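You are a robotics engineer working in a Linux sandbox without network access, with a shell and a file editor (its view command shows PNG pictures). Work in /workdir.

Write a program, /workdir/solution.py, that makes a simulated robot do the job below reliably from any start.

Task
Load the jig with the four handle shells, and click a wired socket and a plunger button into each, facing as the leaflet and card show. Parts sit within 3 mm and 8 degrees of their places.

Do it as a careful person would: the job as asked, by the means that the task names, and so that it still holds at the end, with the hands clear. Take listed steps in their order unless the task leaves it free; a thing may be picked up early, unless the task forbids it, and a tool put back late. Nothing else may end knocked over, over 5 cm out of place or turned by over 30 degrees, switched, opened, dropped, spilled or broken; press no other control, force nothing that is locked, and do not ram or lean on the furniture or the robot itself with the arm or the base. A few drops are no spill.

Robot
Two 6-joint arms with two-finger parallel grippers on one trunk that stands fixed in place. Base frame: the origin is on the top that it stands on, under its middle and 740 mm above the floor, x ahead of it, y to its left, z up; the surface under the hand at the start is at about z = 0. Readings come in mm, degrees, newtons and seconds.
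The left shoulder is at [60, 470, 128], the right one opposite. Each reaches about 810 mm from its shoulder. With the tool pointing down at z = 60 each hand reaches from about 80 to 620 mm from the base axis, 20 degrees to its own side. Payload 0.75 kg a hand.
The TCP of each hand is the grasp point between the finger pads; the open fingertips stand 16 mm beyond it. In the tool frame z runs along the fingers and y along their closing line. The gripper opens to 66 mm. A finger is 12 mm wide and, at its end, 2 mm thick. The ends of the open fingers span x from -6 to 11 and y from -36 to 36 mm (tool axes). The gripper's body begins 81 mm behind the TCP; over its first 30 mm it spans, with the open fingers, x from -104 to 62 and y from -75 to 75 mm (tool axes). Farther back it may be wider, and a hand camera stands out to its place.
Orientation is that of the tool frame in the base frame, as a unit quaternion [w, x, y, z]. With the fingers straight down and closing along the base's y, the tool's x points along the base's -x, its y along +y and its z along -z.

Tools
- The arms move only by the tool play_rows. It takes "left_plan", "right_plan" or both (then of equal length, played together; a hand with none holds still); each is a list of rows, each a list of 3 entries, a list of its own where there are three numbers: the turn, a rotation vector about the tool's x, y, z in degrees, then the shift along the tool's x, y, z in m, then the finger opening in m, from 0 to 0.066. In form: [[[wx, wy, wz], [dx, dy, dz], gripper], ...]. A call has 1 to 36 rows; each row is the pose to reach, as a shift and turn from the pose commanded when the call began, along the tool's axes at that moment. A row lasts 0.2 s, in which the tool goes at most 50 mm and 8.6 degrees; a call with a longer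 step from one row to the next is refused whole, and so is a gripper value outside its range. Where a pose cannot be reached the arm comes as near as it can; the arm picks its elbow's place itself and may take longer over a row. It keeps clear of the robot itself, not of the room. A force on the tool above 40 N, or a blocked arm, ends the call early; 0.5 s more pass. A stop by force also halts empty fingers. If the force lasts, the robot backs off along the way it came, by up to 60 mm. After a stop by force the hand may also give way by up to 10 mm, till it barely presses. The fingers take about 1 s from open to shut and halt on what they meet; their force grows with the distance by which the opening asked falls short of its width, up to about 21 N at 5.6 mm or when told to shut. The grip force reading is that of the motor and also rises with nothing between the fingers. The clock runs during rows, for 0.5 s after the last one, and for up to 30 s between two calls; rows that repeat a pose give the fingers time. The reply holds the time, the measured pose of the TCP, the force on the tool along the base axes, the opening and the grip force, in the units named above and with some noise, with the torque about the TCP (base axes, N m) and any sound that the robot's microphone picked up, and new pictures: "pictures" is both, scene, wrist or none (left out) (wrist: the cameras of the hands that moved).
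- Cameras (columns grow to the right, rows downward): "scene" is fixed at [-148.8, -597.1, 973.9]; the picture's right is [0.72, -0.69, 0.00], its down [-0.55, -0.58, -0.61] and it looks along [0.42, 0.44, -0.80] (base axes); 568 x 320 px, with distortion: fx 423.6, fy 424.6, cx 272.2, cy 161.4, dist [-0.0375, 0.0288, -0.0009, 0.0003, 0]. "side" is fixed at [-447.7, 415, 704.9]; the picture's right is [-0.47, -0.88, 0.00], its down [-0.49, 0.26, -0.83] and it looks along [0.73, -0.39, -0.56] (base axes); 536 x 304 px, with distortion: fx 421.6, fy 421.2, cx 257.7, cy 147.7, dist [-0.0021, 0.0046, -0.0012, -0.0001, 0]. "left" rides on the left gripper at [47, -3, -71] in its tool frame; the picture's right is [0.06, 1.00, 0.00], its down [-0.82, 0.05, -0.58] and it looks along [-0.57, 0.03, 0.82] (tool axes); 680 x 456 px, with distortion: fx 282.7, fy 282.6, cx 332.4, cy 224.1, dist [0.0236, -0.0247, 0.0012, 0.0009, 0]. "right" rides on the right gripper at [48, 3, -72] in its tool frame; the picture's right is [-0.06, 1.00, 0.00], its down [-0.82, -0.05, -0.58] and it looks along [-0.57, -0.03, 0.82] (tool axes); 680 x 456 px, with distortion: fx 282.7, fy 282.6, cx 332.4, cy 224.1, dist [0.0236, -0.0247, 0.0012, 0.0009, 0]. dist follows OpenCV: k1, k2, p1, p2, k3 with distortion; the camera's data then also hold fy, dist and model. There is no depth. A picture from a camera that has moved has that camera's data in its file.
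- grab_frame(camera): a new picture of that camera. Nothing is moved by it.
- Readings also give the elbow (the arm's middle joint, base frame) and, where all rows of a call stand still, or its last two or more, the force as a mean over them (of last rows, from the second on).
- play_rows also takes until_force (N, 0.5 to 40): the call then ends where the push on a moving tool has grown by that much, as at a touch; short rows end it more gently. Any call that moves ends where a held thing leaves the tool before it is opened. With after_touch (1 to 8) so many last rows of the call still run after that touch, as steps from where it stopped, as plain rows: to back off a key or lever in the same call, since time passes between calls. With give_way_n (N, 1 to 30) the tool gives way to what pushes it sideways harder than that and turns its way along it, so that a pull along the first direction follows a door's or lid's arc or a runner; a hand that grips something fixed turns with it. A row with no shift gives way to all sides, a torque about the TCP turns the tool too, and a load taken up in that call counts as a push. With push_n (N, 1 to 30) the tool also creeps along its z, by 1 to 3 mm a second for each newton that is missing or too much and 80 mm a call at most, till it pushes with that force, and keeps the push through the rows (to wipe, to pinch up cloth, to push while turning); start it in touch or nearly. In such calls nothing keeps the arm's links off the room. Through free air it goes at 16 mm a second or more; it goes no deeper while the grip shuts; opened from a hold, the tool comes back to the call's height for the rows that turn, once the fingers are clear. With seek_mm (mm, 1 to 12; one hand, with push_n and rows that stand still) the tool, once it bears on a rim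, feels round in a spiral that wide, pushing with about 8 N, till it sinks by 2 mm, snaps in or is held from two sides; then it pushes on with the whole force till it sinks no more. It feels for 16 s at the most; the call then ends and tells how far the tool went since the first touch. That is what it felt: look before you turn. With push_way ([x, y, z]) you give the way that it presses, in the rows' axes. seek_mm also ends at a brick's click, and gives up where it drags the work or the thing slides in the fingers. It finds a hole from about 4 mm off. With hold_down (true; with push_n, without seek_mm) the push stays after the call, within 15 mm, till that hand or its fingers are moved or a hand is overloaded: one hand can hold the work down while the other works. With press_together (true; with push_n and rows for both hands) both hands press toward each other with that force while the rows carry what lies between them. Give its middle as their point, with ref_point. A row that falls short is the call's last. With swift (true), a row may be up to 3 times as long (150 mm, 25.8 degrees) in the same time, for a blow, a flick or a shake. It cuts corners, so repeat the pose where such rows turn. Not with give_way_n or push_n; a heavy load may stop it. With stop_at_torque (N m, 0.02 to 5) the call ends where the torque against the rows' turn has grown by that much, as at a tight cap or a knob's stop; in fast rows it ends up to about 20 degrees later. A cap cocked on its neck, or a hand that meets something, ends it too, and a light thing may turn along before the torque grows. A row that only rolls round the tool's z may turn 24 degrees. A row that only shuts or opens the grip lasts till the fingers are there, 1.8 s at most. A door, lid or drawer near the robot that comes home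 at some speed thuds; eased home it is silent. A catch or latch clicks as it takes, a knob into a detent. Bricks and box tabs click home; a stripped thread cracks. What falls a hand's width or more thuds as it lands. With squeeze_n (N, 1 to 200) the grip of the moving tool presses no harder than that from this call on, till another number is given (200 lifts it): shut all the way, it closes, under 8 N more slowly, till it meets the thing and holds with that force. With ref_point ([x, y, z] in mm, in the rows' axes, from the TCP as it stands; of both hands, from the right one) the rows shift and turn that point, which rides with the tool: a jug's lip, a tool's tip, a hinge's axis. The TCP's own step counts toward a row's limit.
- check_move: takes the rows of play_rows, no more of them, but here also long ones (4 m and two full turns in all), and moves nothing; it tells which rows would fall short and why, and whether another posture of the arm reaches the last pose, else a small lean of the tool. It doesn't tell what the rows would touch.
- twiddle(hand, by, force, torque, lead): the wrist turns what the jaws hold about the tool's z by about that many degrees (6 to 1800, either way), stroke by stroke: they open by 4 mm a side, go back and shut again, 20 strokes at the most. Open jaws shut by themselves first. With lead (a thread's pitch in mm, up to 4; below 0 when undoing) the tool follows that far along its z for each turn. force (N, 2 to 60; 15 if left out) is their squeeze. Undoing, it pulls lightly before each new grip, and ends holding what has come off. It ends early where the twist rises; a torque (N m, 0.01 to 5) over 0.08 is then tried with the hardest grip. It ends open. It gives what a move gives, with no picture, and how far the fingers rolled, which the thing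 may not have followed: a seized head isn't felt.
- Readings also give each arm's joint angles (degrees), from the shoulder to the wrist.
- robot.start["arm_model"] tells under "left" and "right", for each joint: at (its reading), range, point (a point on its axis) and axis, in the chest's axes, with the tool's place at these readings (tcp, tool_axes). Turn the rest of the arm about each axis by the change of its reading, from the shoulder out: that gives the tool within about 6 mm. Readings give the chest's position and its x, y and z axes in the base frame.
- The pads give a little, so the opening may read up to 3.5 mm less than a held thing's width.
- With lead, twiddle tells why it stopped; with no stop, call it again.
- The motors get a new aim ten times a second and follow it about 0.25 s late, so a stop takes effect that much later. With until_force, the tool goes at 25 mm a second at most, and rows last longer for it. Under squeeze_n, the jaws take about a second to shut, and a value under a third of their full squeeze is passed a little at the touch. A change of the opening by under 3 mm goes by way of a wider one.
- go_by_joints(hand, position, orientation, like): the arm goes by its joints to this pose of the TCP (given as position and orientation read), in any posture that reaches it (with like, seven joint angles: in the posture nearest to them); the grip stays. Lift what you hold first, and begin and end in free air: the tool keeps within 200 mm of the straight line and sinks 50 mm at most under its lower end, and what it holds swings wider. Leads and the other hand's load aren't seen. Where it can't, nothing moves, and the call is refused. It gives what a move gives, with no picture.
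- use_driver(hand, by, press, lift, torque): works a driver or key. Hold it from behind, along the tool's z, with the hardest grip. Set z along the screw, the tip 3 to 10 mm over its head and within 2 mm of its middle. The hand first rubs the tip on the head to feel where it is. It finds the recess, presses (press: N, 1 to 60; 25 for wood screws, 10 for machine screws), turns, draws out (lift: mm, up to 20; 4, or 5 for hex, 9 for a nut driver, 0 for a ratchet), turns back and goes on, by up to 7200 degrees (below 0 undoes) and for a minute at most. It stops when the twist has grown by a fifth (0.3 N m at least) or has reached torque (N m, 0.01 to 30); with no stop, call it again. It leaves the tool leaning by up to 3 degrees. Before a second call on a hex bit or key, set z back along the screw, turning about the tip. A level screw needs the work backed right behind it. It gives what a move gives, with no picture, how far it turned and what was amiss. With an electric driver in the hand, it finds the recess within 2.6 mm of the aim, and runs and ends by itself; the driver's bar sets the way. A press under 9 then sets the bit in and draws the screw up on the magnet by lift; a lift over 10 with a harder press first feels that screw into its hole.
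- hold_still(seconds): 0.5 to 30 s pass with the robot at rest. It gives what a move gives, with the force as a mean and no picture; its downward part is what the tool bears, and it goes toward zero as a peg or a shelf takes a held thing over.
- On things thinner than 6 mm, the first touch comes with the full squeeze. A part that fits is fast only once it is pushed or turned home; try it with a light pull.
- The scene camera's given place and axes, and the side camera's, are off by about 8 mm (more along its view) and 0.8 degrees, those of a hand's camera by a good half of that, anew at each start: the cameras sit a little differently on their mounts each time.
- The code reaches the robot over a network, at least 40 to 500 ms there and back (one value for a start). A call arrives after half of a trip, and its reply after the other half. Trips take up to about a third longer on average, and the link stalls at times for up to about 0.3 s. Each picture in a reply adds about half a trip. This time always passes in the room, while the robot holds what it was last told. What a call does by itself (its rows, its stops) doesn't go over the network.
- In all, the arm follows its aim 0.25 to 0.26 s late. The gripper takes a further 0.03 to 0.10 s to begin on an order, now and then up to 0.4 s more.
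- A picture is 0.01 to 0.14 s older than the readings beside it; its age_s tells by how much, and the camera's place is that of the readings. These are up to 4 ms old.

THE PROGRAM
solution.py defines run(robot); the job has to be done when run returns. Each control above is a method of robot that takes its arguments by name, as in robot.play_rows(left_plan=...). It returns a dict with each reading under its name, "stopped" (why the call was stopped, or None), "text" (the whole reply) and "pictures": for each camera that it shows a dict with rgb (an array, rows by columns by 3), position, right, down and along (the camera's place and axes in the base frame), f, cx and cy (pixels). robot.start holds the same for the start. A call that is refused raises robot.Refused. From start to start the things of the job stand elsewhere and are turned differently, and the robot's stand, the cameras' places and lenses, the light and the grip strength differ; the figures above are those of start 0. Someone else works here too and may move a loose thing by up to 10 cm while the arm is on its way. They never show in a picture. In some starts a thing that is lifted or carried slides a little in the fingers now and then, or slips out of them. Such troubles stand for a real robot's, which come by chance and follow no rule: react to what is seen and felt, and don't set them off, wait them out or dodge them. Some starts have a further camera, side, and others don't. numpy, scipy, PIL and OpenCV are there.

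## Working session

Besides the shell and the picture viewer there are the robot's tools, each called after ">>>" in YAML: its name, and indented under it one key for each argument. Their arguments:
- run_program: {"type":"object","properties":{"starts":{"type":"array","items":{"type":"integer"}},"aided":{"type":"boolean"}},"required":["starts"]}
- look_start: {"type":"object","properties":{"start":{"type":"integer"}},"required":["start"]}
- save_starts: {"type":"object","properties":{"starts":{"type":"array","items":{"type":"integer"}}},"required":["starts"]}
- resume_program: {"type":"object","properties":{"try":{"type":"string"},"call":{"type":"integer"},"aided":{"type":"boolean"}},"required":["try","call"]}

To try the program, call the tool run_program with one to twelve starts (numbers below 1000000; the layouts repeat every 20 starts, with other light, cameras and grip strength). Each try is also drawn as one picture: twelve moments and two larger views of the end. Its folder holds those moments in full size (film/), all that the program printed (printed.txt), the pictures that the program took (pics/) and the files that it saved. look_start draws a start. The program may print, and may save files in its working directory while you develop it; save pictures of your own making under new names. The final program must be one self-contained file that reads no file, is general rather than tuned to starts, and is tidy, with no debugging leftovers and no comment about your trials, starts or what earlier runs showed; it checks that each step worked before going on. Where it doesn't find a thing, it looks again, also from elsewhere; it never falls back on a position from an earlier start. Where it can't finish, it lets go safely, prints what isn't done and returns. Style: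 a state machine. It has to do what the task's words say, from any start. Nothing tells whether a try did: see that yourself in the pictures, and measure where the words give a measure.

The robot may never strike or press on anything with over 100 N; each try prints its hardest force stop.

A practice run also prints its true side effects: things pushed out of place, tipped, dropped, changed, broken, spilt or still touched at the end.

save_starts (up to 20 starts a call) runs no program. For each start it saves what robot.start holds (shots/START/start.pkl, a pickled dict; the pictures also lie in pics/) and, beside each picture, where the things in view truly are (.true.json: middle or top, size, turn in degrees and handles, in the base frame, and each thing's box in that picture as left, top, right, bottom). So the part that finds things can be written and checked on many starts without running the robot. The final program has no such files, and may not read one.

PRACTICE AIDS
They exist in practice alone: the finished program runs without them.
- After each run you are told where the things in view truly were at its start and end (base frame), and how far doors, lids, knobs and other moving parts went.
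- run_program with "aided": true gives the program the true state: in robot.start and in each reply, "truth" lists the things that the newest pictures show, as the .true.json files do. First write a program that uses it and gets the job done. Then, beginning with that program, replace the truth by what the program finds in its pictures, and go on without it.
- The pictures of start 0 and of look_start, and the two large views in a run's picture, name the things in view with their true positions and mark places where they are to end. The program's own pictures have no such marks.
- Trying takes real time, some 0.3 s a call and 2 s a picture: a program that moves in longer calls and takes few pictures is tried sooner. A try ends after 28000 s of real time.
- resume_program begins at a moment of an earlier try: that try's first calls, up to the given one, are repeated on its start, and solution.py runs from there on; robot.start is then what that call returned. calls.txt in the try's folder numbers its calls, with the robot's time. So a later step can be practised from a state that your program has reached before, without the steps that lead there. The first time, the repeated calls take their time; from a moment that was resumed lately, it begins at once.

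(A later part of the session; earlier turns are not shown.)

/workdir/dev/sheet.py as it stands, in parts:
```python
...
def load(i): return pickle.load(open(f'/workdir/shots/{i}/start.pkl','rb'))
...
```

View /workdir/v/sc0.png

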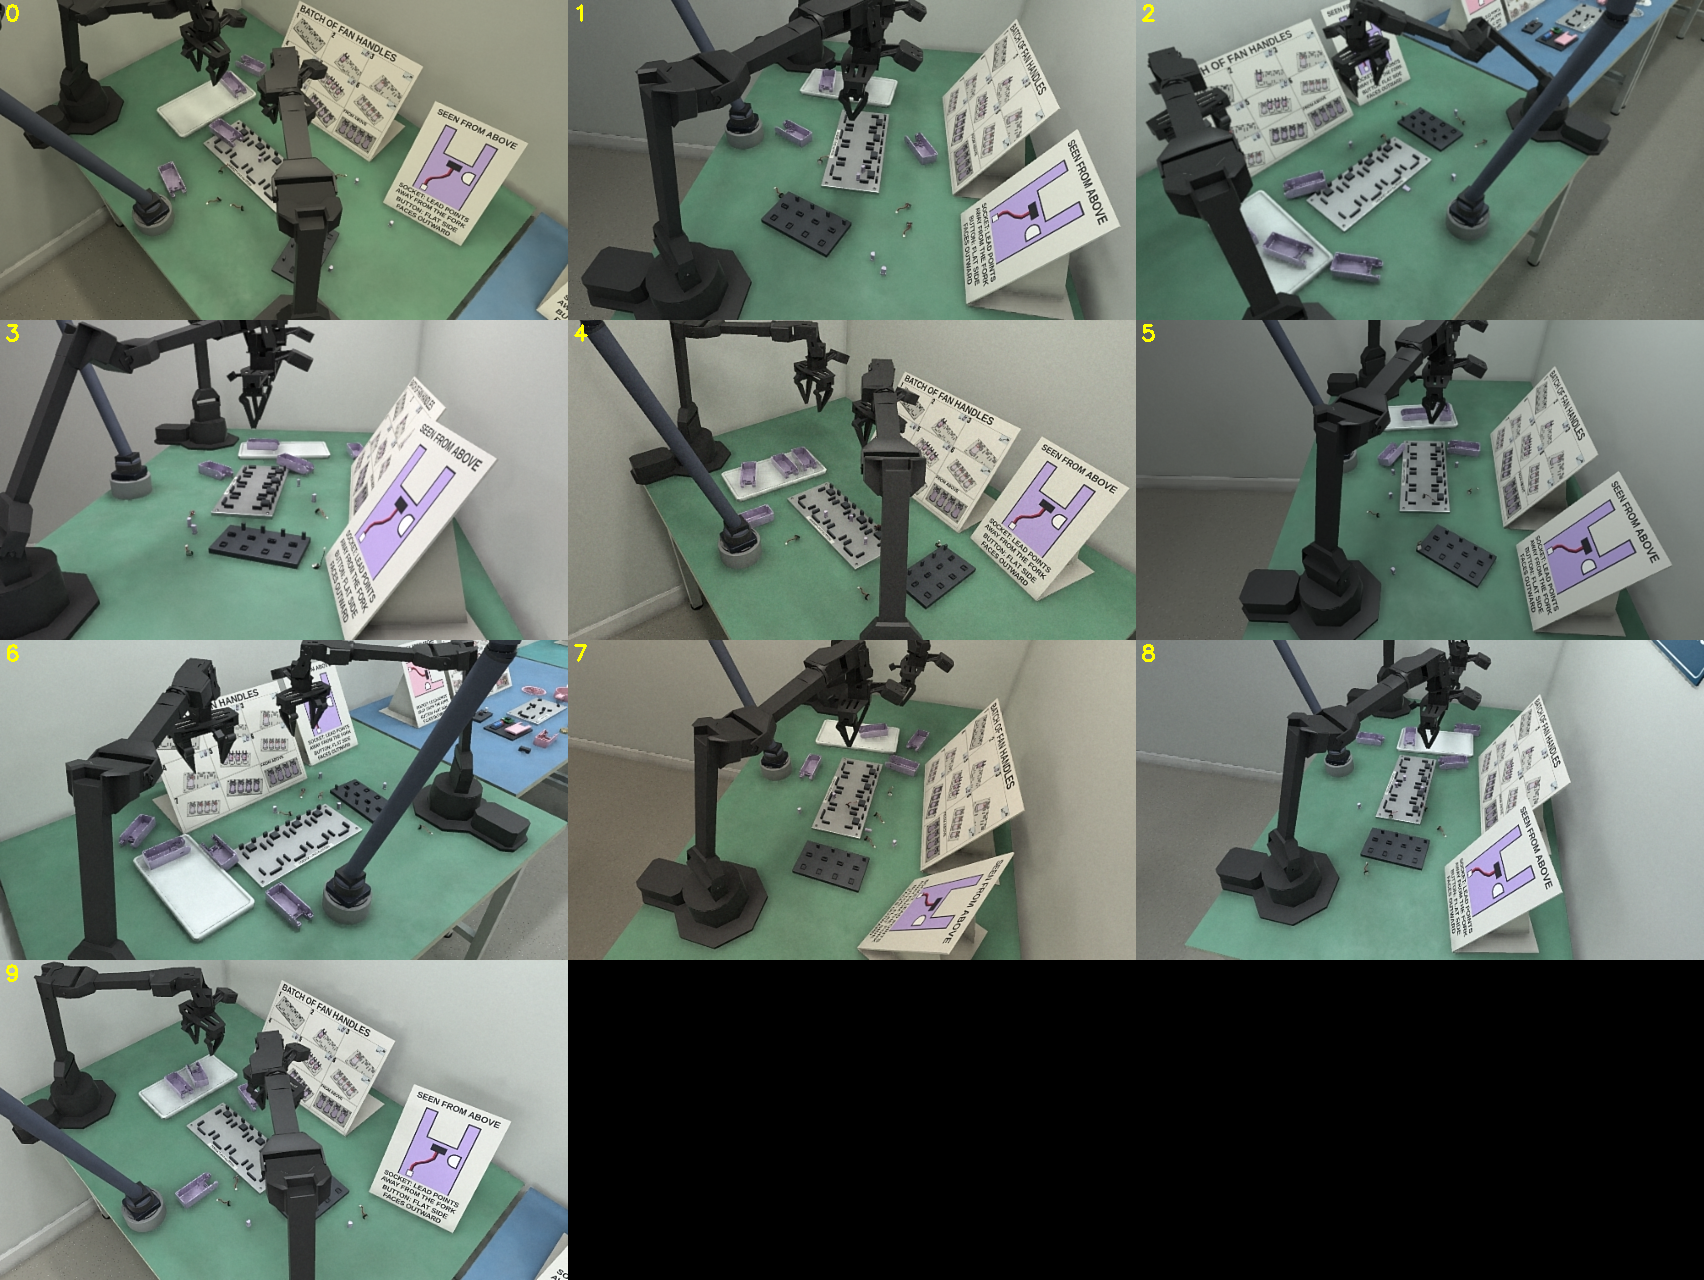

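View /workdir/v/sc10.png

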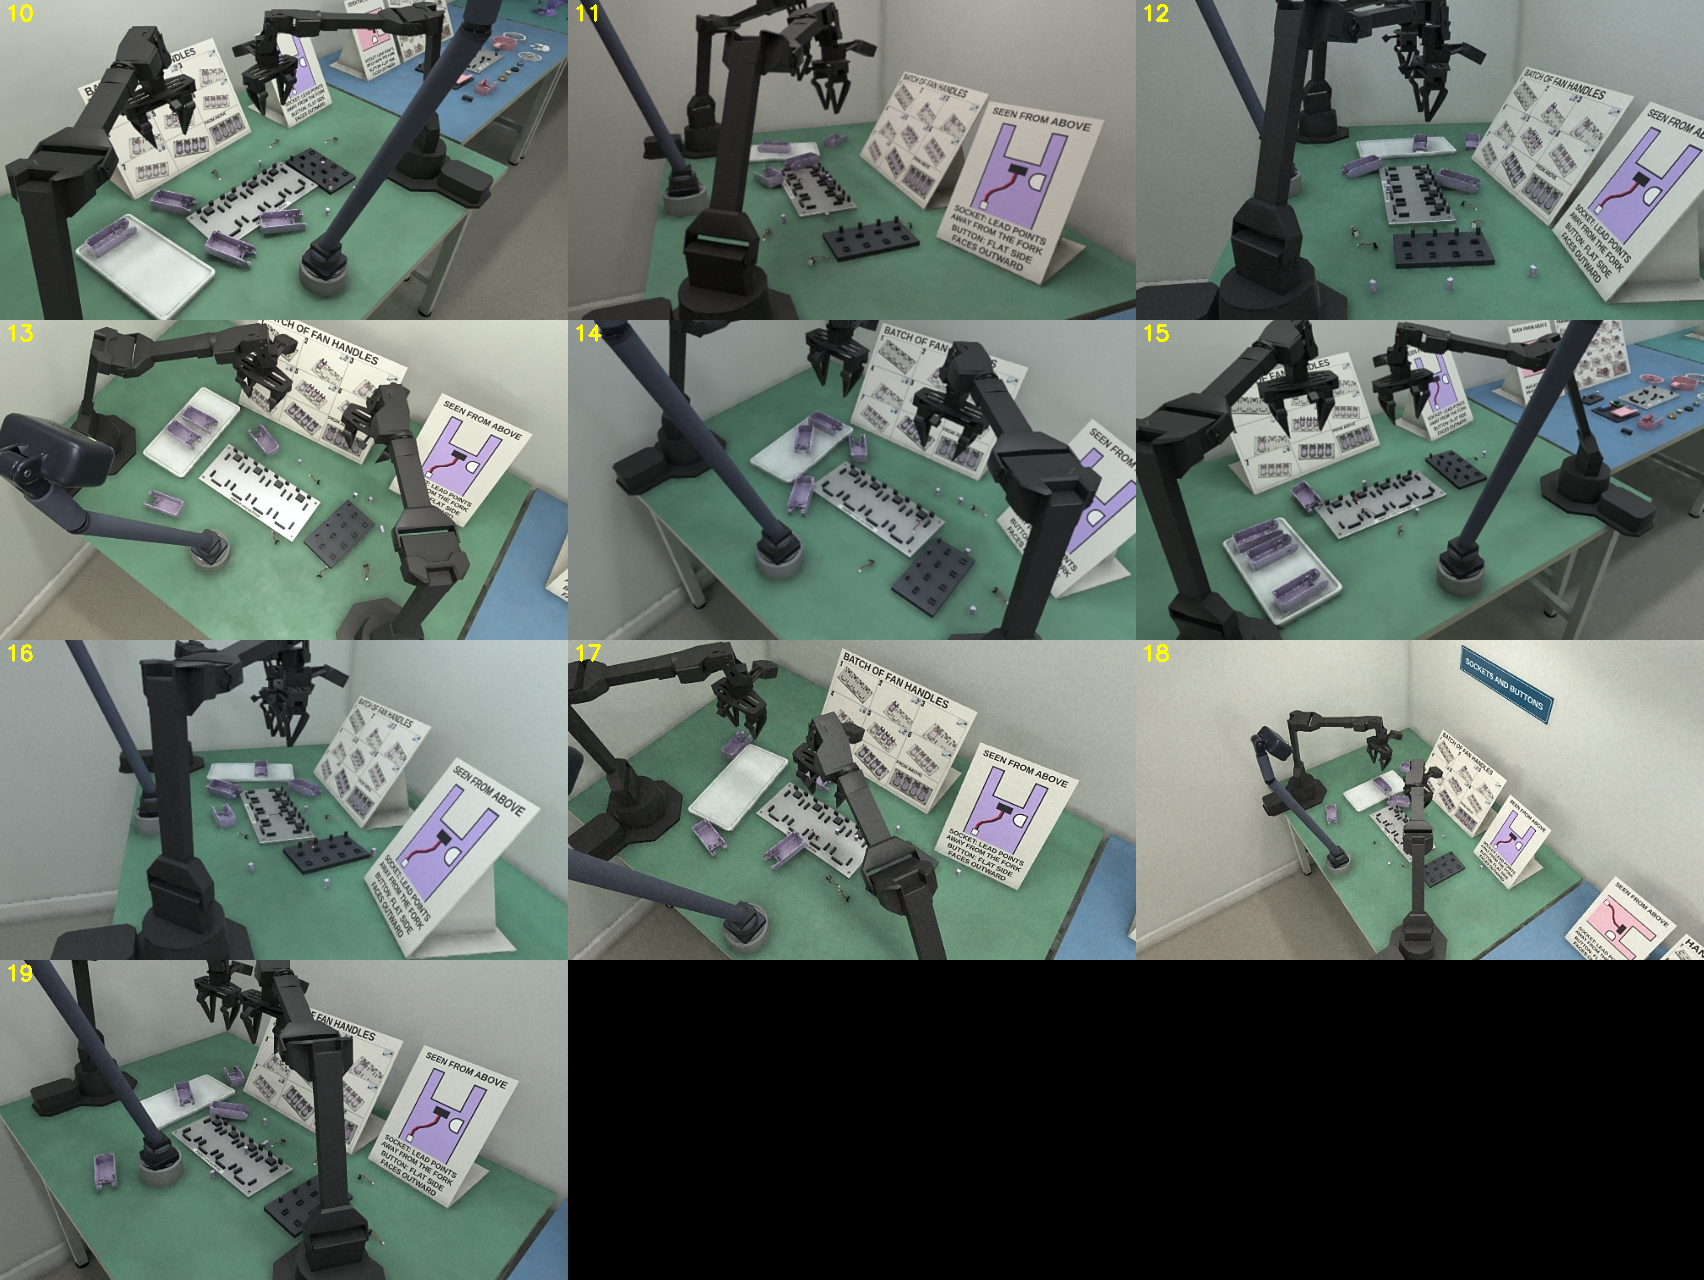

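```bash
cd /workdir; cat > dev/tr.py <<'E'
import json,glob
def truth(i):
    d={}
    for f in glob.glob(f'/workdir/shots/{i}/pics/*.true.json'):
        for t in json.load(open(f))['things']:
            d[(t['name'],tuple(t['centre']))]=t
    return sorted(d.values(),key=lambda t:t['name'])
if __name__=='__main__':
  for i in range(20):
    T=truth(i)
    print('--',i)
    for n in sorted(set(t['name'] for t in T)):
        print('  ',n[:8],' | '.join('%d %d %d y%d t%d'%(*t['centre'],t['yaw'],t['tilt']) for t in T if t['name']==n), )
  print(set((t['name'],tuple(t['size'])) for i in range(20) for t in truth(i)))
E
python3 dev/tr.py
```

```text
-- 0
   detail c 597 -458 133 y-78 t0
   handle s 99 61 14 y-104 t0 | 571 277 14 y103 t0 | 311 87 25 y-86 t3 | 457 235 24 y-97 t0
   leaflet 640 -41 133 y-86 t0
   long par 225 -332 14 y-73 t0
   narrow f 355 239 8 y-93 t0
   plunger  235 -405 10 y-175 t0 | 476 -279 10 y30 t0 | 441 -426 10 y8 t0 | 322 -49 20 y132 t0
   wired so 457 -234 2 y178 t29 | 232 4 7 y-146 t12 | 179 -119 2 y-41 t29 | 146 -63 2 y0 t29
-- 1
   detail c 666 -297 133 y-90 t0
   handle s 129 26 14 y150 t0 | 175 291 24 y-86 t0 | 280 287 24 y-94 t0 | 475 22 14 y119 t0
   leaflet 644 83 133 y-88 t0
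   long par 233 -267 14 y-113 t0
   narrow f 246 293 8 y-96 t0
   plunger  329 -121 20 y-94 t0 | 411 -363 10 y-1 t0 | 336 -92 20 y62 t0 | 386 -334 10 y97 t0
   wired so 442 -190 2 y65 t29 | 229 -55 2 y-96 t29 | 148 -190 2 y-24 t29 | 454 -249 2 y95 t29
-- 2
   detail c 602 -258 133 y-94 t0
   handle s 99 261 14 y-147 t0 | 239 335 24 y-159 t0 | 363 384 24 y-3 t0 | 367 189 19 y61 t8
   leaflet 597 110 133 y-92 t0
   long par 282 -204 14 y-93 t0
   narrow f 299 348 8 y-92 t0
   plunger  399 3 10 y112 t0 | 109 -91 10 y167 t0 | 176 15 4 y91 t91 | 268 -311 10 y159 t0
   wired so 428 -235 2 y61 t29 | 133 -252 2 y-81 t29 | 346 -82 7 y2 t12 | 238 -294 2 y-172 t29
-- 3
   detail c 616 -341 133 y-80 t0
   handle s 579 374 14 y-79 t0 | 275 386 24 y1 t0 | 180 146 14 y-33 t0 | 400 210 21 y-27 t10
   leaflet 650 50 133 y-92 t0
   long par 379 -224 14 y-100 t0
   narrow f 343 378 8 y-81 t0
   plunger  233 -189 10 y175 t0 | 213 -160 10 y-81 t0 | 468 2 10 y-128 t0 | 421 96 10 y-86 t0
   wired so 247 -260 8 y-78 t157 | 489 -70 2 y154 t29 | 203 -121 2 y118 t29 | 492 -273 17 y-138 t90
-- 4
   detail c 578 -410 133 y-99 t0
   handle s 74 86 14 y176 t0 | 147 259 24 y-118 t0 | 258 239 24 y-93 t0 | 326 238 24 y-99 t0
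   leaflet 590 -48 133 y-91 t0
   long par 337 -323 14 y-87 t0
   narrow f 224 244 8 y-95 t0
   plunger  264 -153 20 y-132 t0 | 438 -39 10 y-18 t0 | 239 -13 20 y7 t0 | 286 -65 20 y-42 t0
   wired so 412 -260 17 y50 t90 | 125 -35 2 y27 t29 | 168 -268 2 y-70 t29 | 329 -138 20 y169 t11
-- 5
   handle s 231 257 24 y-170 t0 | 158 34 19 y63 t15 | 336 285 24 y96 t0 | 394 73 14 y171 t0
   leaflet 581 -48 133 y-93 t0
   long par 340 -340 14 y-124 t0
   narrow f 234 262 8 y-83 t0
   plunger  188 -395 10 y-46 t0 | 166 -48 10 y134 t0 | 366 -7 10 y-136 t0 | 165 -148 10 y24 t0
   wired so 405 -115 2 y-122 t29 | 122 -216 2 y-2 t29 | 275 -158 12 y-179 t29 | 249 -317 9 y-72 t50
-- 6
   detail c 559 -418 133 y-89 t0
   handle s 65 103 14 y-178 t0 | 485 258 14 y125 t0 | 292 134 19 y2 t14 | 359 235 24 y-92 t0
   leaflet 511 -45 133 y-90 t0
   long par 232 -304 14 y-93 t0
   narrow f 257 230 8 y-88 t0
   plunger  251 -226 10 y60 t0 | 348 -78 10 y-94 t0 | 396 -289 10 y-102 t0 | 239 -400 10 y-40 t0
   wired so 326 -229 2 y148 t29 | 322 -94 3 y-143 t65 | 46 -334 2 y36 t29 | 364 -193 2 y-27 t29
-- 7
   handle s 430 269 14 y-106 t0 | 109 31 14 y-90 t0 | 265 273 24 y-154 t0 | 396 121 14 y167 t0
   leaflet 582 -44 133 y-86 t0
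   long par 282 -304 14 y-93 t0
   narrow f 216 249 8 y-86 t0
   plunger  424 -196 10 y62 t0 | 221 -79 20 y61 t0 | 347 -168 4 y-90 t91
   wired so 368 -114 2 y167 t29 | 282 -94 17 y-117 t12 | 361 -206 2 y169 t29 | 382 1 3 y-99 t65
-- 8
   detail c 541 -423 133 y-78 t0
   handle s 212 216 24 y-82 t0 | 394 105 14 y-160 t0 | 59 183 14 y-1 t0 | 425 335 14 y-179 t0
   leaflet 596 -31 133 y-85 t0
   long par 282 -304 14 y-93 t0
   narrow f 313 226 8 y-86 t0
   plunger  244 -25 20 y178 t0 | 312 -65 20 y149 t0
   wired so 221 -386 2 y-51 t29 | 400 -216 2 y157 t29 | 329 -130 7 y-25 t12 | 246 -188 12 y-89 t29
-- 9
   detail c 574 -426 133 y-76 t0
   handle s 133 -38 14 y-1 t0 | 320 305 24 y-94 t0 | 458 116 14 y-104 t0 | 396 313 24 y72 t0
   leaflet 650 31 133 y-90 t0
   long par 332 -254 14 y-93 t0
   narrow f 354 301 8 y-91 t0
   plunger  342 -370 10 y-37 t0 | 403 -110 4 y-78 t91 | 488 7 10 y35 t0 | 166 -199 10 y174 t0
   wired so 161 -109 2 y-43 t29 | 223 -85 2 y73 t29 | 394 -370 2 y-98 t29
-- 10
   detail c 542 -456 133 y-87 t0
   handle s 158 -39 19 y-122 t8 | 174 104 21 y-154 t9 | 392 108 14 y-150 t0 | 383 275 24 y-84 t0
   leaflet 588 -33 133 y-86 t0
   long par 236 -260 14 y-93 t0
   narrow f 283 256 8 y-80 t0
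   plunger  112 -147 10 y141 t0 | 365 -156 10 y149 t0 | 232 -266 22 y75 t0
   wired so 412 -257 2 y-58 t29 | 171 -225 14 y150 t29 | 414 -42 2 y12 t29 | 306 -394 2 y-85 t29
-- 11
   detail c 618 -401 133 y-69 t0
   handle s 328 164 24 y-156 t0 | 213 95 19 y107 t10 | 276 335 24 y152 t0 | 504 374 14 y43 t0
   leaflet 625 -3 133 y-90 t0
   long par 356 -299 14 y-89 t0
   narrow f 274 323 8 y-101 t0
   plunger  364 18 20 y-113 t0 | 300 -183 10 y93 t0 | 205 -159 10 y117 t0 | 361 -12 20 y108 t0
   wired so 286 49 16 y-55 t14 | 447 -268 8 y-19 t8 | 236 -333 2 y-142 t29 | 161 -206 2 y88 t29
-- 12
   detail c 655 -378 133 y-94 t0
   handle s 197 98 18 y-153 t7 | 553 289 14 y-105 t0 | 431 -27 18 y-29 t7 | 382 265 24 y-101 t0
   leaflet 637 -26 133 y-83 t0
   long par 332 -304 14 y-93 t0
   narrow f 335 274 8 y-85 t0
   plunger  468 -398 10 y108 t0 | 201 -405 10 y129 t0 | 256 -55 20 y-11 t0 | 324 -414 10 y-142 t0
   wired so 198 -276 2 y4 t29 | 172 -216 2 y-55 t29 | 427 -212 2 y-117 t29 | 429 -135 2 y158 t29
-- 13
   detail c 533 -390 133 y-86 t0
   handle s 28 189 14 y105 t0 | 223 282 24 y-91 t0 | 291 278 24 y-86 t0 | 350 89 14 y70 t0
   leaflet 529 31 133 y-85 t0
   long par 238 -243 14 y-101 t0
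   narrow f 257 280 8 y-88 t0
   plunger  368 -261 10 y-134 t0 | 354 -221 10 y97 t0 | 314 -330 4 y-44 t92 | 352 -38 10 y121 t0
   wired so 127 -110 2 y-100 t29 | 332 -103 2 y-75 t29 | 191 -353 2 y58 t29 | 123 -262 2 y-159 t29
-- 14
   detail c 452 -433 133 y-120 t0
   handle s 154 99 19 y-147 t7 | 309 253 24 y-140 t0 | 398 129 14 y46 t0 | 404 262 24 y-87 t0
   leaflet 592 30 133 y-85 t0
   long par 194 -268 14 y-87 t0
   narrow f 303 250 8 y-83 t0
   plunger  288 -290 10 y111 t0 | 403 -135 10 y35 t0 | 415 -195 10 y-100 t0 | 173 -371 10 y-58 t0
   wired so 115 -148 2 y16 t29 | 273 -165 12 y41 t29 | 421 -243 2 y116 t29 | 245 -396 2 y100 t29
-- 15
   detail c 617 -382 133 y-79 t0
   handle s 136 297 24 y-81 t0 | 418 167 19 y-178 t18 | 271 309 24 y-83 t0 | 339 319 24 y-89 t0
   leaflet 646 77 133 y-84 t0
   long par 332 -254 14 y-93 t0
   narrow f 237 309 8 y-85 t0
   plunger  239 -322 10 y91 t0 | 404 8 10 y-75 t0 | 341 -375 10 y45 t0 | 223 -45 10 y-161 t0
   wired so 346 61 15 y13 t19 | 197 24 2 y172 t29 | 286 60 12 y70 t29 | 347 -328 2 y-100 t29
-- 16
   detail c 509 -455 133 y-98 t0
   handle s 175 5 14 y98 t0 | 200 161 18 y-46 t15 | 345 307 24 y-101 t0 | 447 133 14 y-58 t0
   leaflet 618 74 133 y-91 t0
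   long par 384 -226 14 y-79 t0
   narrow f 312 318 8 y-103 t0
   plunger  407 -5 10 y-23 t0 | 203 -252 10 y27 t0 | 490 -254 10 y-167 t0 | 341 -342 10 y32 t0
   wired so 460 -60 2 y-177 t29 | 211 -104 2 y-36 t29 | 311 -32 12 y16 t29 | 362 -191 8 y106 t8
-- 17
   detail c 551 -326 133 y-83 t0
   handle s 201 68 19 y169 t7 | 111 250 14 y-102 t0 | 436 159 14 y-84 t0 | 392 439 14 y9 t0
   leaflet 630 51 133 y-91 t0
   long par 332 -204 14 y-93 t0
   narrow f 288 320 8 y-81 t0
   plunger  342 -54 20 y144 t0 | 437 -120 10 y6 t0 | 327 -3 20 y-81 t0 | 420 -309 10 y99 t0
   wired so 201 -121 2 y-78 t29 | 213 -78 8 y68 t157 | 285 42 14 y-86 t24 | 475 25 2 y-153 t29
-- 18
   detail c 590 -376 133 y-92 t0
   handle s 397 152 22 y140 t9 | 103 262 14 y-116 t0 | 389 282 24 y-88 t0 | 576 315 14 y-58 t0
   leaflet 639 8 133 y-90 t0
   long par 332 -254 14 y-93 t0
   narrow f 355 285 8 y-90 t0
   plunger  441 -130 10 y-3 t0 | 469 -345 10 y-92 t0 | 286 -93 15 y-107 t91
   wired so 227 -161 6 y159 t90 | 455 23 2 y-177 t29 | 294 43 12 y111 t29
-- 19
   handle s 266 81 19 y-48 t8 | 216 233 24 y-114 t0 | -104 75 14 y-113 t0 | 410 245 14 y67 t0
   leaflet 477 -49 133 y-89 t0
   long par 182 -304 14 y-93 t0
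   narrow f 207 230 8 y-88 t0
   plunger  254 -83 4 y-73 t91 | 187 -87 20 y-139 t0 | 312 -15 10 y16 t0 | 79 -94 10 y179 t0
   wired so 308 -218 2 y42 t29 | 280 -106 2 y14 t29 | 214 -458 2 y113 t29 | 335 -341 2 y130 t29
{('long parts block', (100.0, 174.0, 28.0)), ('narrow foam tray', (150.0, 290.0, 16.0)), ('plunger button', (11.0, 9.0, 19.0)), ('detail card', (220.0, 193.0, 265.0)), ('leaflet', (420.0, 193.0, 265.0)), ('handle shell', (105.0, 44.0, 27.0)), ('wired socket', (34.0, 21.0, 19.0))}
```

```bash
cd /workdir; cat > dev/base0.py <<'E'
import numpy as np, cv2, pickle, time
from scipy.spatial.transform import Rotation as Rot
def qR(q): return Rot.from_quat([q[1],q[2],q[3],q[0]]).as_matrix()
def Rq(R):
    q=Rot.from_matrix(R).as_quat(); return [float(q[3]),float(q[0]),float(q[1]),float(q[2])]
def rv(v): return Rot.from_rotvec(np.radians(v)).as_matrix()
DOWN=np.diag([-1.,1,-1])
def down(yaw,pitch=0,roll=0): return rv([0,0,yaw])@DOWN@rv([0,pitch,0])@rv([roll,0,0])
LOG=[]
class Arm:
    def __init__(s,robot,side):
        s.r=robot;s.side=side;s.last=robot.start
        s.p=np.array(s.last[side+'_position'],float);s.R=qR(s.last[side+'_orientation']);s.g=s.last[side+'_grip_width']
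    def meas(s): return np.array(s.last[s.side+'_position'],float),qR(s.last[s.side+'_orientation'])
    def move(s,p=None,R=None,g=None,step=40,hold=0,pictures='none',tag='',**kw):
        p=s.p if p is None else np.array(p,float);R=s.R if R is None else R;g=s.g if g is None else g
        w=np.degrees(Rot.from_matrix(s.R.T@R).as_rotvec());d=s.R.T@(p-s.p)
        n=int(max(1,np.ceil(np.linalg.norm(d)/step),np.ceil(np.linalg.norm(w)/8)))
        rows=[[list(map(float,w*k/n)),list(map(float,d*k/n/1000)),min(g,66)/1000] for k in range(1,n+1)]
        rows+=[rows[-1]]*hold
        s.last=s.r.play_rows(**{s.side+'_plan':rows},pictures=pictures,**kw)
        s.p,s.R,s.g=p,R,g
        mp,mR=s.meas()
        print(s.side,tag,'t=%.1f'%s.last['time'],'cmd',p.round(1),'err',(mp-p).round(1),np.degrees(Rot.from_matrix(mR@R.T).as_rotvec()).round(1),'F',s.last[s.side+'_contact_force'],'w',s.last[s.side+'_grip_width'],s.last['stopped'])
        LOG.append((tag,s.side,p,R,s.last))
        return s.last
    def look(s,target,dist,R,tag=''):
        c=np.array([47.5,0,-71.5]);a=np.array([-.57,0,.82])
        return s.move(np.array(target)-R@(c+a*dist),R,pictures='wrist',tag=tag,hold=1)
def save(): pickle.dump(LOG,open('log.pkl','wb'))
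E
cat dev/base0.py > solution.py; cat >> solution.py <<'E'
def run(robot):
    L=Arm(robot,'left');R=Arm(robot,'right')
    L.move([250,330,280])
    r=R.move([300,-60,200],pictures='wrist',tag='a')
    print(r['text']);print(r.keys())
    R.look([590,-41,170],330,down(0,-25),'leaf')
    R.look([590,-140,200],220,down(0,-25),'leaf')
    R.look([590,60,200],220,down(0,-25),'leaf')
    R.look([570,60,90],220,down(0,-25),'leaf')
    R.look([570,-140,90],220,down(0,-25),'leaf')
    R.move([300,-60,200],down(0))
    R.look([300,-30,10],260,down(0,30),'jig')
    R.look([300,-90,10],170,down(0,30),'jig')
    R.look([300,-90,10],170,down(0,0),'jig')
    R.move([300,-200,150],down(0))
    for y in (0,50,100):
        R.look([457,-234,3],125,down(y),'sock')
    R.look([457,-234,3],120,down(50,30),'sock')
    R.move([400,-250,120],down(0))
    for y in (0,60):
        R.look([476,-279,10],125,down(y),'but')
    R.look([476,-279,10],120,down(50,30),'but')
    R.move([300,-300,200],down(0))
    R.look([225,-332,10],200,down(0),'block')
    R.move([300,-330,250],down(0))
    L.move([300,150,200])
    L.look([311,87,25],150,down(0,30),'shell')
    L.look([311,87,25],140,down(-90,0),'shell')
    L.look([311,87,25],140,down(-90,30),'shell')
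    L.look([311,50,25],130,down(-90,30),'shell')
    L.look([311,50,25],130,down(-45,10),'shell')
    L.look([311,50,25],130,down(0,0),'shell')
    save()
E
```

```text
(no output)
```

>>> run_program:
  starts: [0]
  aided: true

```text
start 0: the program ran to its end; ended at 56 s after 30 calls; force stops 0; side effects: jig shell2 is still touched; jig shell2 does not stay where it was left; picture: runs/003_start0/film.png
truly, at the start (base frame, mm): handle shell middle [99.0, 61.0, 14.0], turned -104.0 degrees; handle shell middle [571.0, 277.0, 14.0], turned 103.0 degrees; handle shell middle [311.0, 87.0, 25.0], turned -86.0 degrees; handle shell middle [457.0, 235.0, 24.0], turned -97.0 degrees; wired socket middle [457.0, -234.0, 2.0], turned 178.0 degrees; plunger button middle [235.0, -405.0, 10.0], turned -175.0 degrees; wired socket middle [232.0, 4.0, 7.0], turned -146.0 degrees; plunger button middle [476.0, -279.0, 10.0], turned 30.0 degrees; wired socket middle [179.0, -119.0, 2.0], turned -41.0 degrees; plunger button middle [441.0, -426.0, 10.0], turned 8.0 degrees; wired socket middle [146.0, -63.0, 2.0], turned 0.0 degrees; plunger button middle [322.0, -49.0, 20.0], turned 132.0 degrees; long parts block middle [225.0, -332.0, 14.0], turned -73.0 degrees; narrow foam tray middle [355.0, 239.0, 8.0], turned -93.0 degrees; leaflet middle [640.0, -41.0, 133.0], turned -86.0 degrees; detail card middle [597.0, -458.0, 133.0], turned -78.0 degrees
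truly, at the end (base frame, mm): handle shell middle [99.0, 61.0, 14.0], turned -104.0 degrees; handle shell middle [571.0, 277.0, 14.0], turned 103.0 degrees; handle shell middle [311.0, 86.0, 25.0], turned -87.0 degrees; handle shell middle [457.0, 235.0, 24.0], turned -97.0 degrees; wired socket middle [457.0, -234.0, 2.0], turned 178.0 degrees; plunger button middle [235.0, -405.0, 10.0], turned -175.0 degrees; wired socket middle [232.0, 4.0, 7.0], turned -146.0 degrees; plunger button middle [476.0, -279.0, 10.0], turned 30.0 degrees; wired socket middle [179.0, -119.0, 2.0], turned -41.0 degrees; plunger button middle [441.0, -426.0, 10.0], turned 8.0 degrees; wired socket middle [146.0, -63.0, 2.0], turned 0.0 degrees; plunger button middle [322.0, -49.0, 20.0], turned 132.0 degrees; narrow foam tray middle [355.0, 239.0, 8.0], turned -93.0 degrees; long parts block middle [225.0, -332.0, 14.0], turned -73.0 degrees; detail card middle [610.0, -458.0, 133.0], turned -81.0 degrees; leaflet middle [640.0, -41.0, 133.0], turned -86.0 degrees
r [  -1.6 -136.9    1.7] [ 0.5 -0.8 -0. ] F [-12.4, -9.9, -4.4] w 66.0 None
right jig t=16.3 cmd [291.2 -90.   93.5] err [   0.3 -132.3    1.2] [ 0.5 -0.2 -0. ] F [5.2, 4.1, 2.4] w 66.0 None
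right jig t=18.0 cmd [250.6 -90.   77.9] err [   0.3 -134.5   -4. ] [-0.3  0.7 -0.1] F [8.4, 9.6, -1.5] w 66.0 None
right  t=19.5 cmd [ 300. -200.  150.] err [  -2.5 -134.1   -7.8] [ 0.   1.1 -0.1] F [1.5, 2.2, -7.4] w 66.0 None
right sock t=21.4 cmd [ 433.2 -234.    34. ] err [  -2.9 -133.1    1.2] [ 0.7  0.3 -0.1] F [-11.8, -2.7, 1.7] w 66.0 None
right sock t=23.6 cmd [ 441.7 -252.2   34. ] err [  -1.7 -131.3    0.9] [1.  0.1 0.1] F [-10.8, -2.0, 1.2] w 66.0 None
right sock t=26.0 cmd [ 461.1 -257.4   34. ] err [  -2.1 -131.7    0.8] [ 0.9 -0.  -0. ] F [-12.8, -1.8, 1.1] w 65.8 None
right sock t=28.4 cmd [ 454.  -237.6   36.7] err [  -1.1 -132.9    0.8] [ 1.2 -0.1  0.2] F [-14.9, -6.4, 0.9] w 65.8 None
right  t=30.7 cmd [ 400. -250.  120.] err [   0.9 -133.1   -7.9] [0.5 1.5 0.8] F [13.1, 4.3, 0.4] w 66.0 None
right but t=32.2 cmd [ 452.2 -279.    41. ] err [  -3.9 -131.3   -0.2] [0.8 0.2 0. ] F [-11.6, -0.4, 1.7] w 66.0 None
right but t=34.6 cmd [ 464.1 -299.6   41. ] err [  -2.1 -131.1   -0.2] [1.1 0.1 0. ] F [-10.5, 0.0, 1.0] w 66.0 None
right but t=36.3 cmd [ 473.  -282.6   43.7] err [  -2.2 -133.1    0.7] [ 1.2 -0.4 -0.3] F [-15.8, -4.1, 2.1] w 65.8 None
right  t=38.6 cmd [ 300. -300.  200.] err [   2.5 -133.6   -5.6] [0.7 0.3 0.7] F [9.4, 1.8, 2.8] w 66.0 None
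right block t=40.2 cmd [ 158.5 -332.   102.5] err [   7.4 -129.4    2.4] [ 0.9 -0.1  0.2] F [8.8, 1.4, 2.2] w 66.0 None
right  t=42.1 cmd [ 300. -330.  250.] err [   1.9 -133.9   -2. ] [ 1.  -0.3  0.2] F [-7.0, 0.5, -6.0] w 66.0 None
left  t=44.0 cmd [300. 150. 200.] err [-0.1  4.1  4.8] [-0.2  0.  -0.1] F [-6.6, 10.1, -3.6] w 66.0 None
left shell t=45.6 cmd [303.8  87.   88.6] err [-1.6 -1.5  4. ] [-0.3 -0.7 -0.2] F [-13.3, 13.1, -1.9] w 66.0 None
left shell t=48.9 cmd [311.  119.3  68.3] err [  1.3   0.3 -10.8] [1.1 0.9 0.3] F [9.3, -12.7, -2.7] w 66.0 None
left shell t=50.6 cmd [311.   93.3  78.6] err [ 1.5 -0.6  3.2] [-0.7 -0.  -0. ] F [-8.2, 17.8, -2.0] w 66.0 None
left shell t=51.7 cmd [311.   55.5  68.7] err [2.8 0.8 3. ] [-0.5 -0.2 -0. ] F [-10.9, 23.5, -1.5] w 66.0 None
left shell t=54.0 cmd [296.8  64.2  64.2] err [ -0.8   0.5 -12.3] [ 1.6  1.  -0.4] F [10.6, -18.4, -1.5] w 66.0 None
left shell t=56.1 cmd [284.4  50.   60.1] err [15.1  7.9 -9.4] [ 1.4 -0.5 -0.2] F [16.8, -11.7, 0.2] w 66.0 None
```

```bash
cd /workdir/runs/003_start0; ls . pics; head -50 printed.txt | cut -c1-400; cat calls.txt | head -20 | cut -c1-300
```

```text
.:
calls.txt
film
film.png
log.pkl
pics
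printed.txt
solution.py

pics:
000_left.json
000_left.png
000_right.json
000_right.png
000_scene.json
000_scene.png
000_side.json
000_side.png
002_right.json
002_right.png
003_right.json
003_right.png
004_right.json
004_right.png
006_right.json
006_right.png
007_right.json
007_right.png
008_right.json
008_right.png
011_right.json
011_right.png
012_right.json
012_right.png
013_right.json
013_right.png
016_right.json
016_right.png
017_right.json
017_right.png
018_right.json
018_right.png
020_right.json
020_right.png
022_right.json
022_right.png
024_right.json
024_right.png
025_right.json
025_right.png
028_right.json
028_right.png
032_left.json
032_left.png
033_left.json
033_left.png
034_left.json
034_left.png
036_left.json
036_left.png
037_left.json
037_left.png
038_left.json
038_left.png
left  t=2.0 cmd [250. 330. 280.] err [ 2.1 -1.1 -1.1] [-0.2  0.2 -0.2] F [6.8, -7.0, 4.7] w 66.0 None
right a t=3.2 cmd [300. -60. 200.] err [-0.5 -5.5  2.9] [-0.1  0.   0.1] F [-8.7, -14.6, -4.7] w 66.0 None
time: 3.2
left_position: [251.7, 330.3, 278.6]
left_orientation: [-0.005, 0.001, 1.0, 0.003]
left_contact_force: [7.0, -7.7, 5.6]
left_torque: [-0.12, -0.25, 0.01]
left_grip_width: 66.0
left_grasp_force: 0.0
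left_joint angles: [36.0, -21.8, 0.0, 102.3, 0.2, 100.2, 35.9]
left_elbow: [14.9, 503.0, 429.0]
right_position: [299.5, -65.5, 202.9]
right_orientation: [-0.004, -0.001, 1.0, -0.005]
right_contact_force: [-8.7, -14.6, -4.7]
right_torque: [-0.28, 0.26, 0.07]
right_grip_width: 66.0
right_grasp_force: 0.0
right_joint angles: [59.3, 23.4, 0.0, 62.2, 0.2, 95.2, 59.2]
right_elbow: [149.1, -320.0, 380.0]
right joints allow a turn about the tool's z of: [110.0, -230.0]
chest position: [-0.0, -0.0, 128.0]
chest axes: [[1.0, 0.0, 0.0], [0.0, 1.0, 0.0], [0.0, 0.0, 1.0]]
dict_keys(['stopped', 'text', 'time', 'left_position', 'left_orientation', 'left_contact_force', 'left_torque', 'left_grip_width', 'left_grasp_force', 'left_joint angles', 'left_elbow', 'right_position', 'right_orientation', 'right_contact_force', 'right_torque', 'right_grip_width', 'right_grasp_force', 'right_joint angles', 'right_elbow', "right joints allow a turn about the tool's z of", 'chest 
right leaf t=4.9 cmd [378.4 -41.  291. ] err [-0.4 -2.3  3.5] [ 0.6 -0.2  0.1] F [-10.0, -19.8, -11.4] w 66.0 None
right leaf t=6.6 cmd [ 473.4 -140.   265.8] err [  1.2   4.3 -15.4] [-0.9  1.3  0. ] F [15.7, 16.4, 9.3] w 66.0 None
right leaf t=7.8 cmd [473.4  60.  265.8] err [  -0.7 -134.7    3.4] [0.7 0.  0.1] F [-7.6, -9.2, -4.6] w 66.0 None
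right leaf t=9.5 cmd [453.4  60.  155.8] err [  -0.3 -134.5  -18.6] [-1.3  1.3  0.2] F [14.4, 17.6, 1.8] w 66.0 None
right leaf t=11.4 cmd [ 453.4 -140.   155.8] err [  -1.4 -132.8   -9.3] [-0.1  1.2  0.1] F [12.6, 9.3, 0.2] w 66.0 None
right  t=13.2 cmd [300. -60. 200.] err [  -0.5 -138.    -9.4] [-1.   0.6  0. ] F [1.6, 0.9, -7.9] w 66.0 None
right jig t=14.8 cmd [283.6 -30.  183.1] err [  -1.6 -136.9    1.7] [ 0.5 -0.8 -0. ] F [-12.4, -9.9, -4.4] w 66.0 None
right jig t=16.3 cmd [291.2 -90.   93.5] err [   0.3 -132.3    1.2] [ 0.5 -0.2 -0. ] F [5.2, 4.1, 2.4] w 66.0 None
right jig t=18.0 cmd [250.6 -90.   77.9] err [   0.3 -134.5   -4. ] [-0.3  0.7 -0.1] F [8.4, 9.6, -1.5] w 66.0 None
right  t=19.5 cmd [ 300. -200.  150.] err [  -2.5 -134.1   -7.8] [ 0.   1.1 -0.1] F [1.5, 2.2, -7.4] w 66.0 None
right sock t=21.4 cmd [ 433.2 -234.    34. ] err [  -2.9 -133.1    1.2] [ 0.7  0.3 -0.1] F [-11.8, -2.7, 1.7] w 66.0 None
right sock t=23.6 cmd [ 441.7 -252.2   34. ] err [  -1.7 -131.3    0.9] [1.  0.1 0.1] F [-10.8, -2.0, 1.2] w 66.0 None
right sock t=26.0 cmd [ 461.1 -257.4   34. ] err [  -2.1 -131.7    0.8] [ 0.9 -0.  -0. ] F [-12.8, -1.8, 1.1] w 65.8 None
right sock t=28.4 cmd [ 454.  -237.6   36.7] err [  -1.1 -132.9    0.8] [ 1.2 -0.1  0.2] F [-14.9, -6.4, 0.9] w 65.8 None
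right  t=30.7 cmd [ 400. -250.  120.] err [   0.9 -133.1   -7.9] [0.5 1.5 0.8] F [13.1, 4.3, 0.4] w 66.0 None
right but t=32.2 cmd [ 452.2 -279.    41. ] err [  -3.9 -131.3   -0.2] [0.8 0.2 0. ] F [-11.6, -0.4, 1.7] w 66.0 None
right but t=34.6 cmd [ 464.1 -299.6   41. ] err [  -2.1 -131.1   -0.2] [1.1 0.1 0. ] F [-10.5, 0.0, 1.0] w 66.0 None
right but t=36.3 cmd [ 473.  -282.6   43.7] err [  -2.2 -133.1    0.7] [ 1.2 -0.4 -0.3] F [-15.8, -4.1, 2.1] w 65.8 None
right  t=38.6 cmd [ 300. -300.  200.] err [   2.5 -133.6   -5.6] [0.7 0.3 0.7] F [9.4, 1.8, 2.8] w 66.0 None
right block t=40.2 cmd [ 158.5 -332.   102.5] err [   7.4 -129.4    2.4] [ 0.9 -0.1  0.2] F [8.8, 1.4, 2.2] w 66.0 None
right  t=42.1 cmd [ 300. -330.  250.] err [   1.9 -133.9   -2. ] [ 1.  -0.3  0.2] F [-7.0, 0.5, -6.0] w 66.0 None
left  t=44.0 cmd [300. 150. 200.] err [-0.1  4.1  4.8] [-0.2  0.  -0.1] F [-6.6, 10.1, -3.6] w 66.0 None
left shell t=45.6 cmd [303.8  87.   88.6] err [-1.6 -1.5  4. ] [-0.3 -0.7 -0.2] F [-13.3, 13.1, -1.9] w 66.0 None
left shell t=48.9 cmd [311.  119.3  68.3] err [  1.3   0.3 -10.8] [1.1 0.9 0.3] F [9.3, -12.7, -2.7] w 66.0 None
left shell t=50.6 cmd [311.   93.3  78.6] err [ 1.5 -0.6  3.2] [-0.7 -0.  -0. ] F [-8.2, 17.8, -2.0] w 66.0 None
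left shell t=51.7 cmd [311.   55.5  68.7] err [2.8 0.8 3. ] [-0.5 -0.2 -0. ] F [-10.9, 23.5, -1.5] w 66.0 None
left shell t=54.0 cmd [296.8  64.2  64.2] err [ -0.8   0.5 -12.3] [ 1.6  1.  -0.4] F [10.6, -18.4, -1.5] w 66.0 None
1 2.0 s play_rows
2 3.2 s play_rows
3 4.9 s play_rows
4 6.6 s play_rows
5 7.8 s play_rows
6 9.5 s play_rows
7 11.4 s play_rows
8 13.2 s play_rows
9 14.8 s play_rows
10 16.3 s play_rows
11 18.0 s play_rows
12 19.5 s play_rows
13 21.4 s play_rows
14 23.6 s play_rows
15 26.0 s play_rows
16 28.4 s play_rows
17 30.7 s play_rows
18 32.2 s play_rows
19 34.6 s play_rows
20 36.3 s play_rows
```

```bash
cd /workdir; cat > dev/mont.py <<'E'
import sys,cv2,numpy as np
def mont(ims,cols,out,labels=None,scale=1):
    ims=[cv2.resize(i,None,fx=scale,fy=scale,interpolation=cv2.INTER_CUBIC if scale>1 else cv2.INTER_AREA) if scale!=1 else i.copy() for i in ims]
    h=max(i.shape[0] for i in ims);w=max(i.shape[1] for i in ims)
    rows=(len(ims)+cols-1)//cols
    o=np.zeros((rows*h,cols*w,3),np.uint8)
    for k,i in enumerate(ims):
        if i.ndim==2: i=cv2.cvtColor(i,cv2.COLOR_GRAY2BGR)
        if labels: i=np.ascontiguousarray(i);cv2.putText(i,str(labels[k]),(3,14),0,0.45,(0,255,255),1)
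        o[k//cols*h:k//cols*h+i.shape[0],k%cols*w:k%cols*w+i.shape[1]]=i
    cv2.imwrite(out,o)
if __name__=='__main__':
    cols=int(sys.argv[1]);sc=float(sys.argv[2]);fs=sys.argv[3:]
    mont([cv2.imread(f) for f in fs],cols,'/workdir/v/m.png',[f.split('/')[-1] for f in fs],sc)
E
cd runs/003_start0/pics; python3 -c "
import cv2,sys;sys.path.insert(0,'/workdir/dev');from mont import *
mont([cv2.imread(f)[::-1,::-1] for f in ['003_right.png','004_right.png','006_right.png','007_right.png']],2,'/workdir/v/m1.png',scale=1.3)"; python3 /workdir/dev/mont.py 2 1.3 032_left.png 033_left.png 034_left.png 036_left.png
```

```text
(no output)
```

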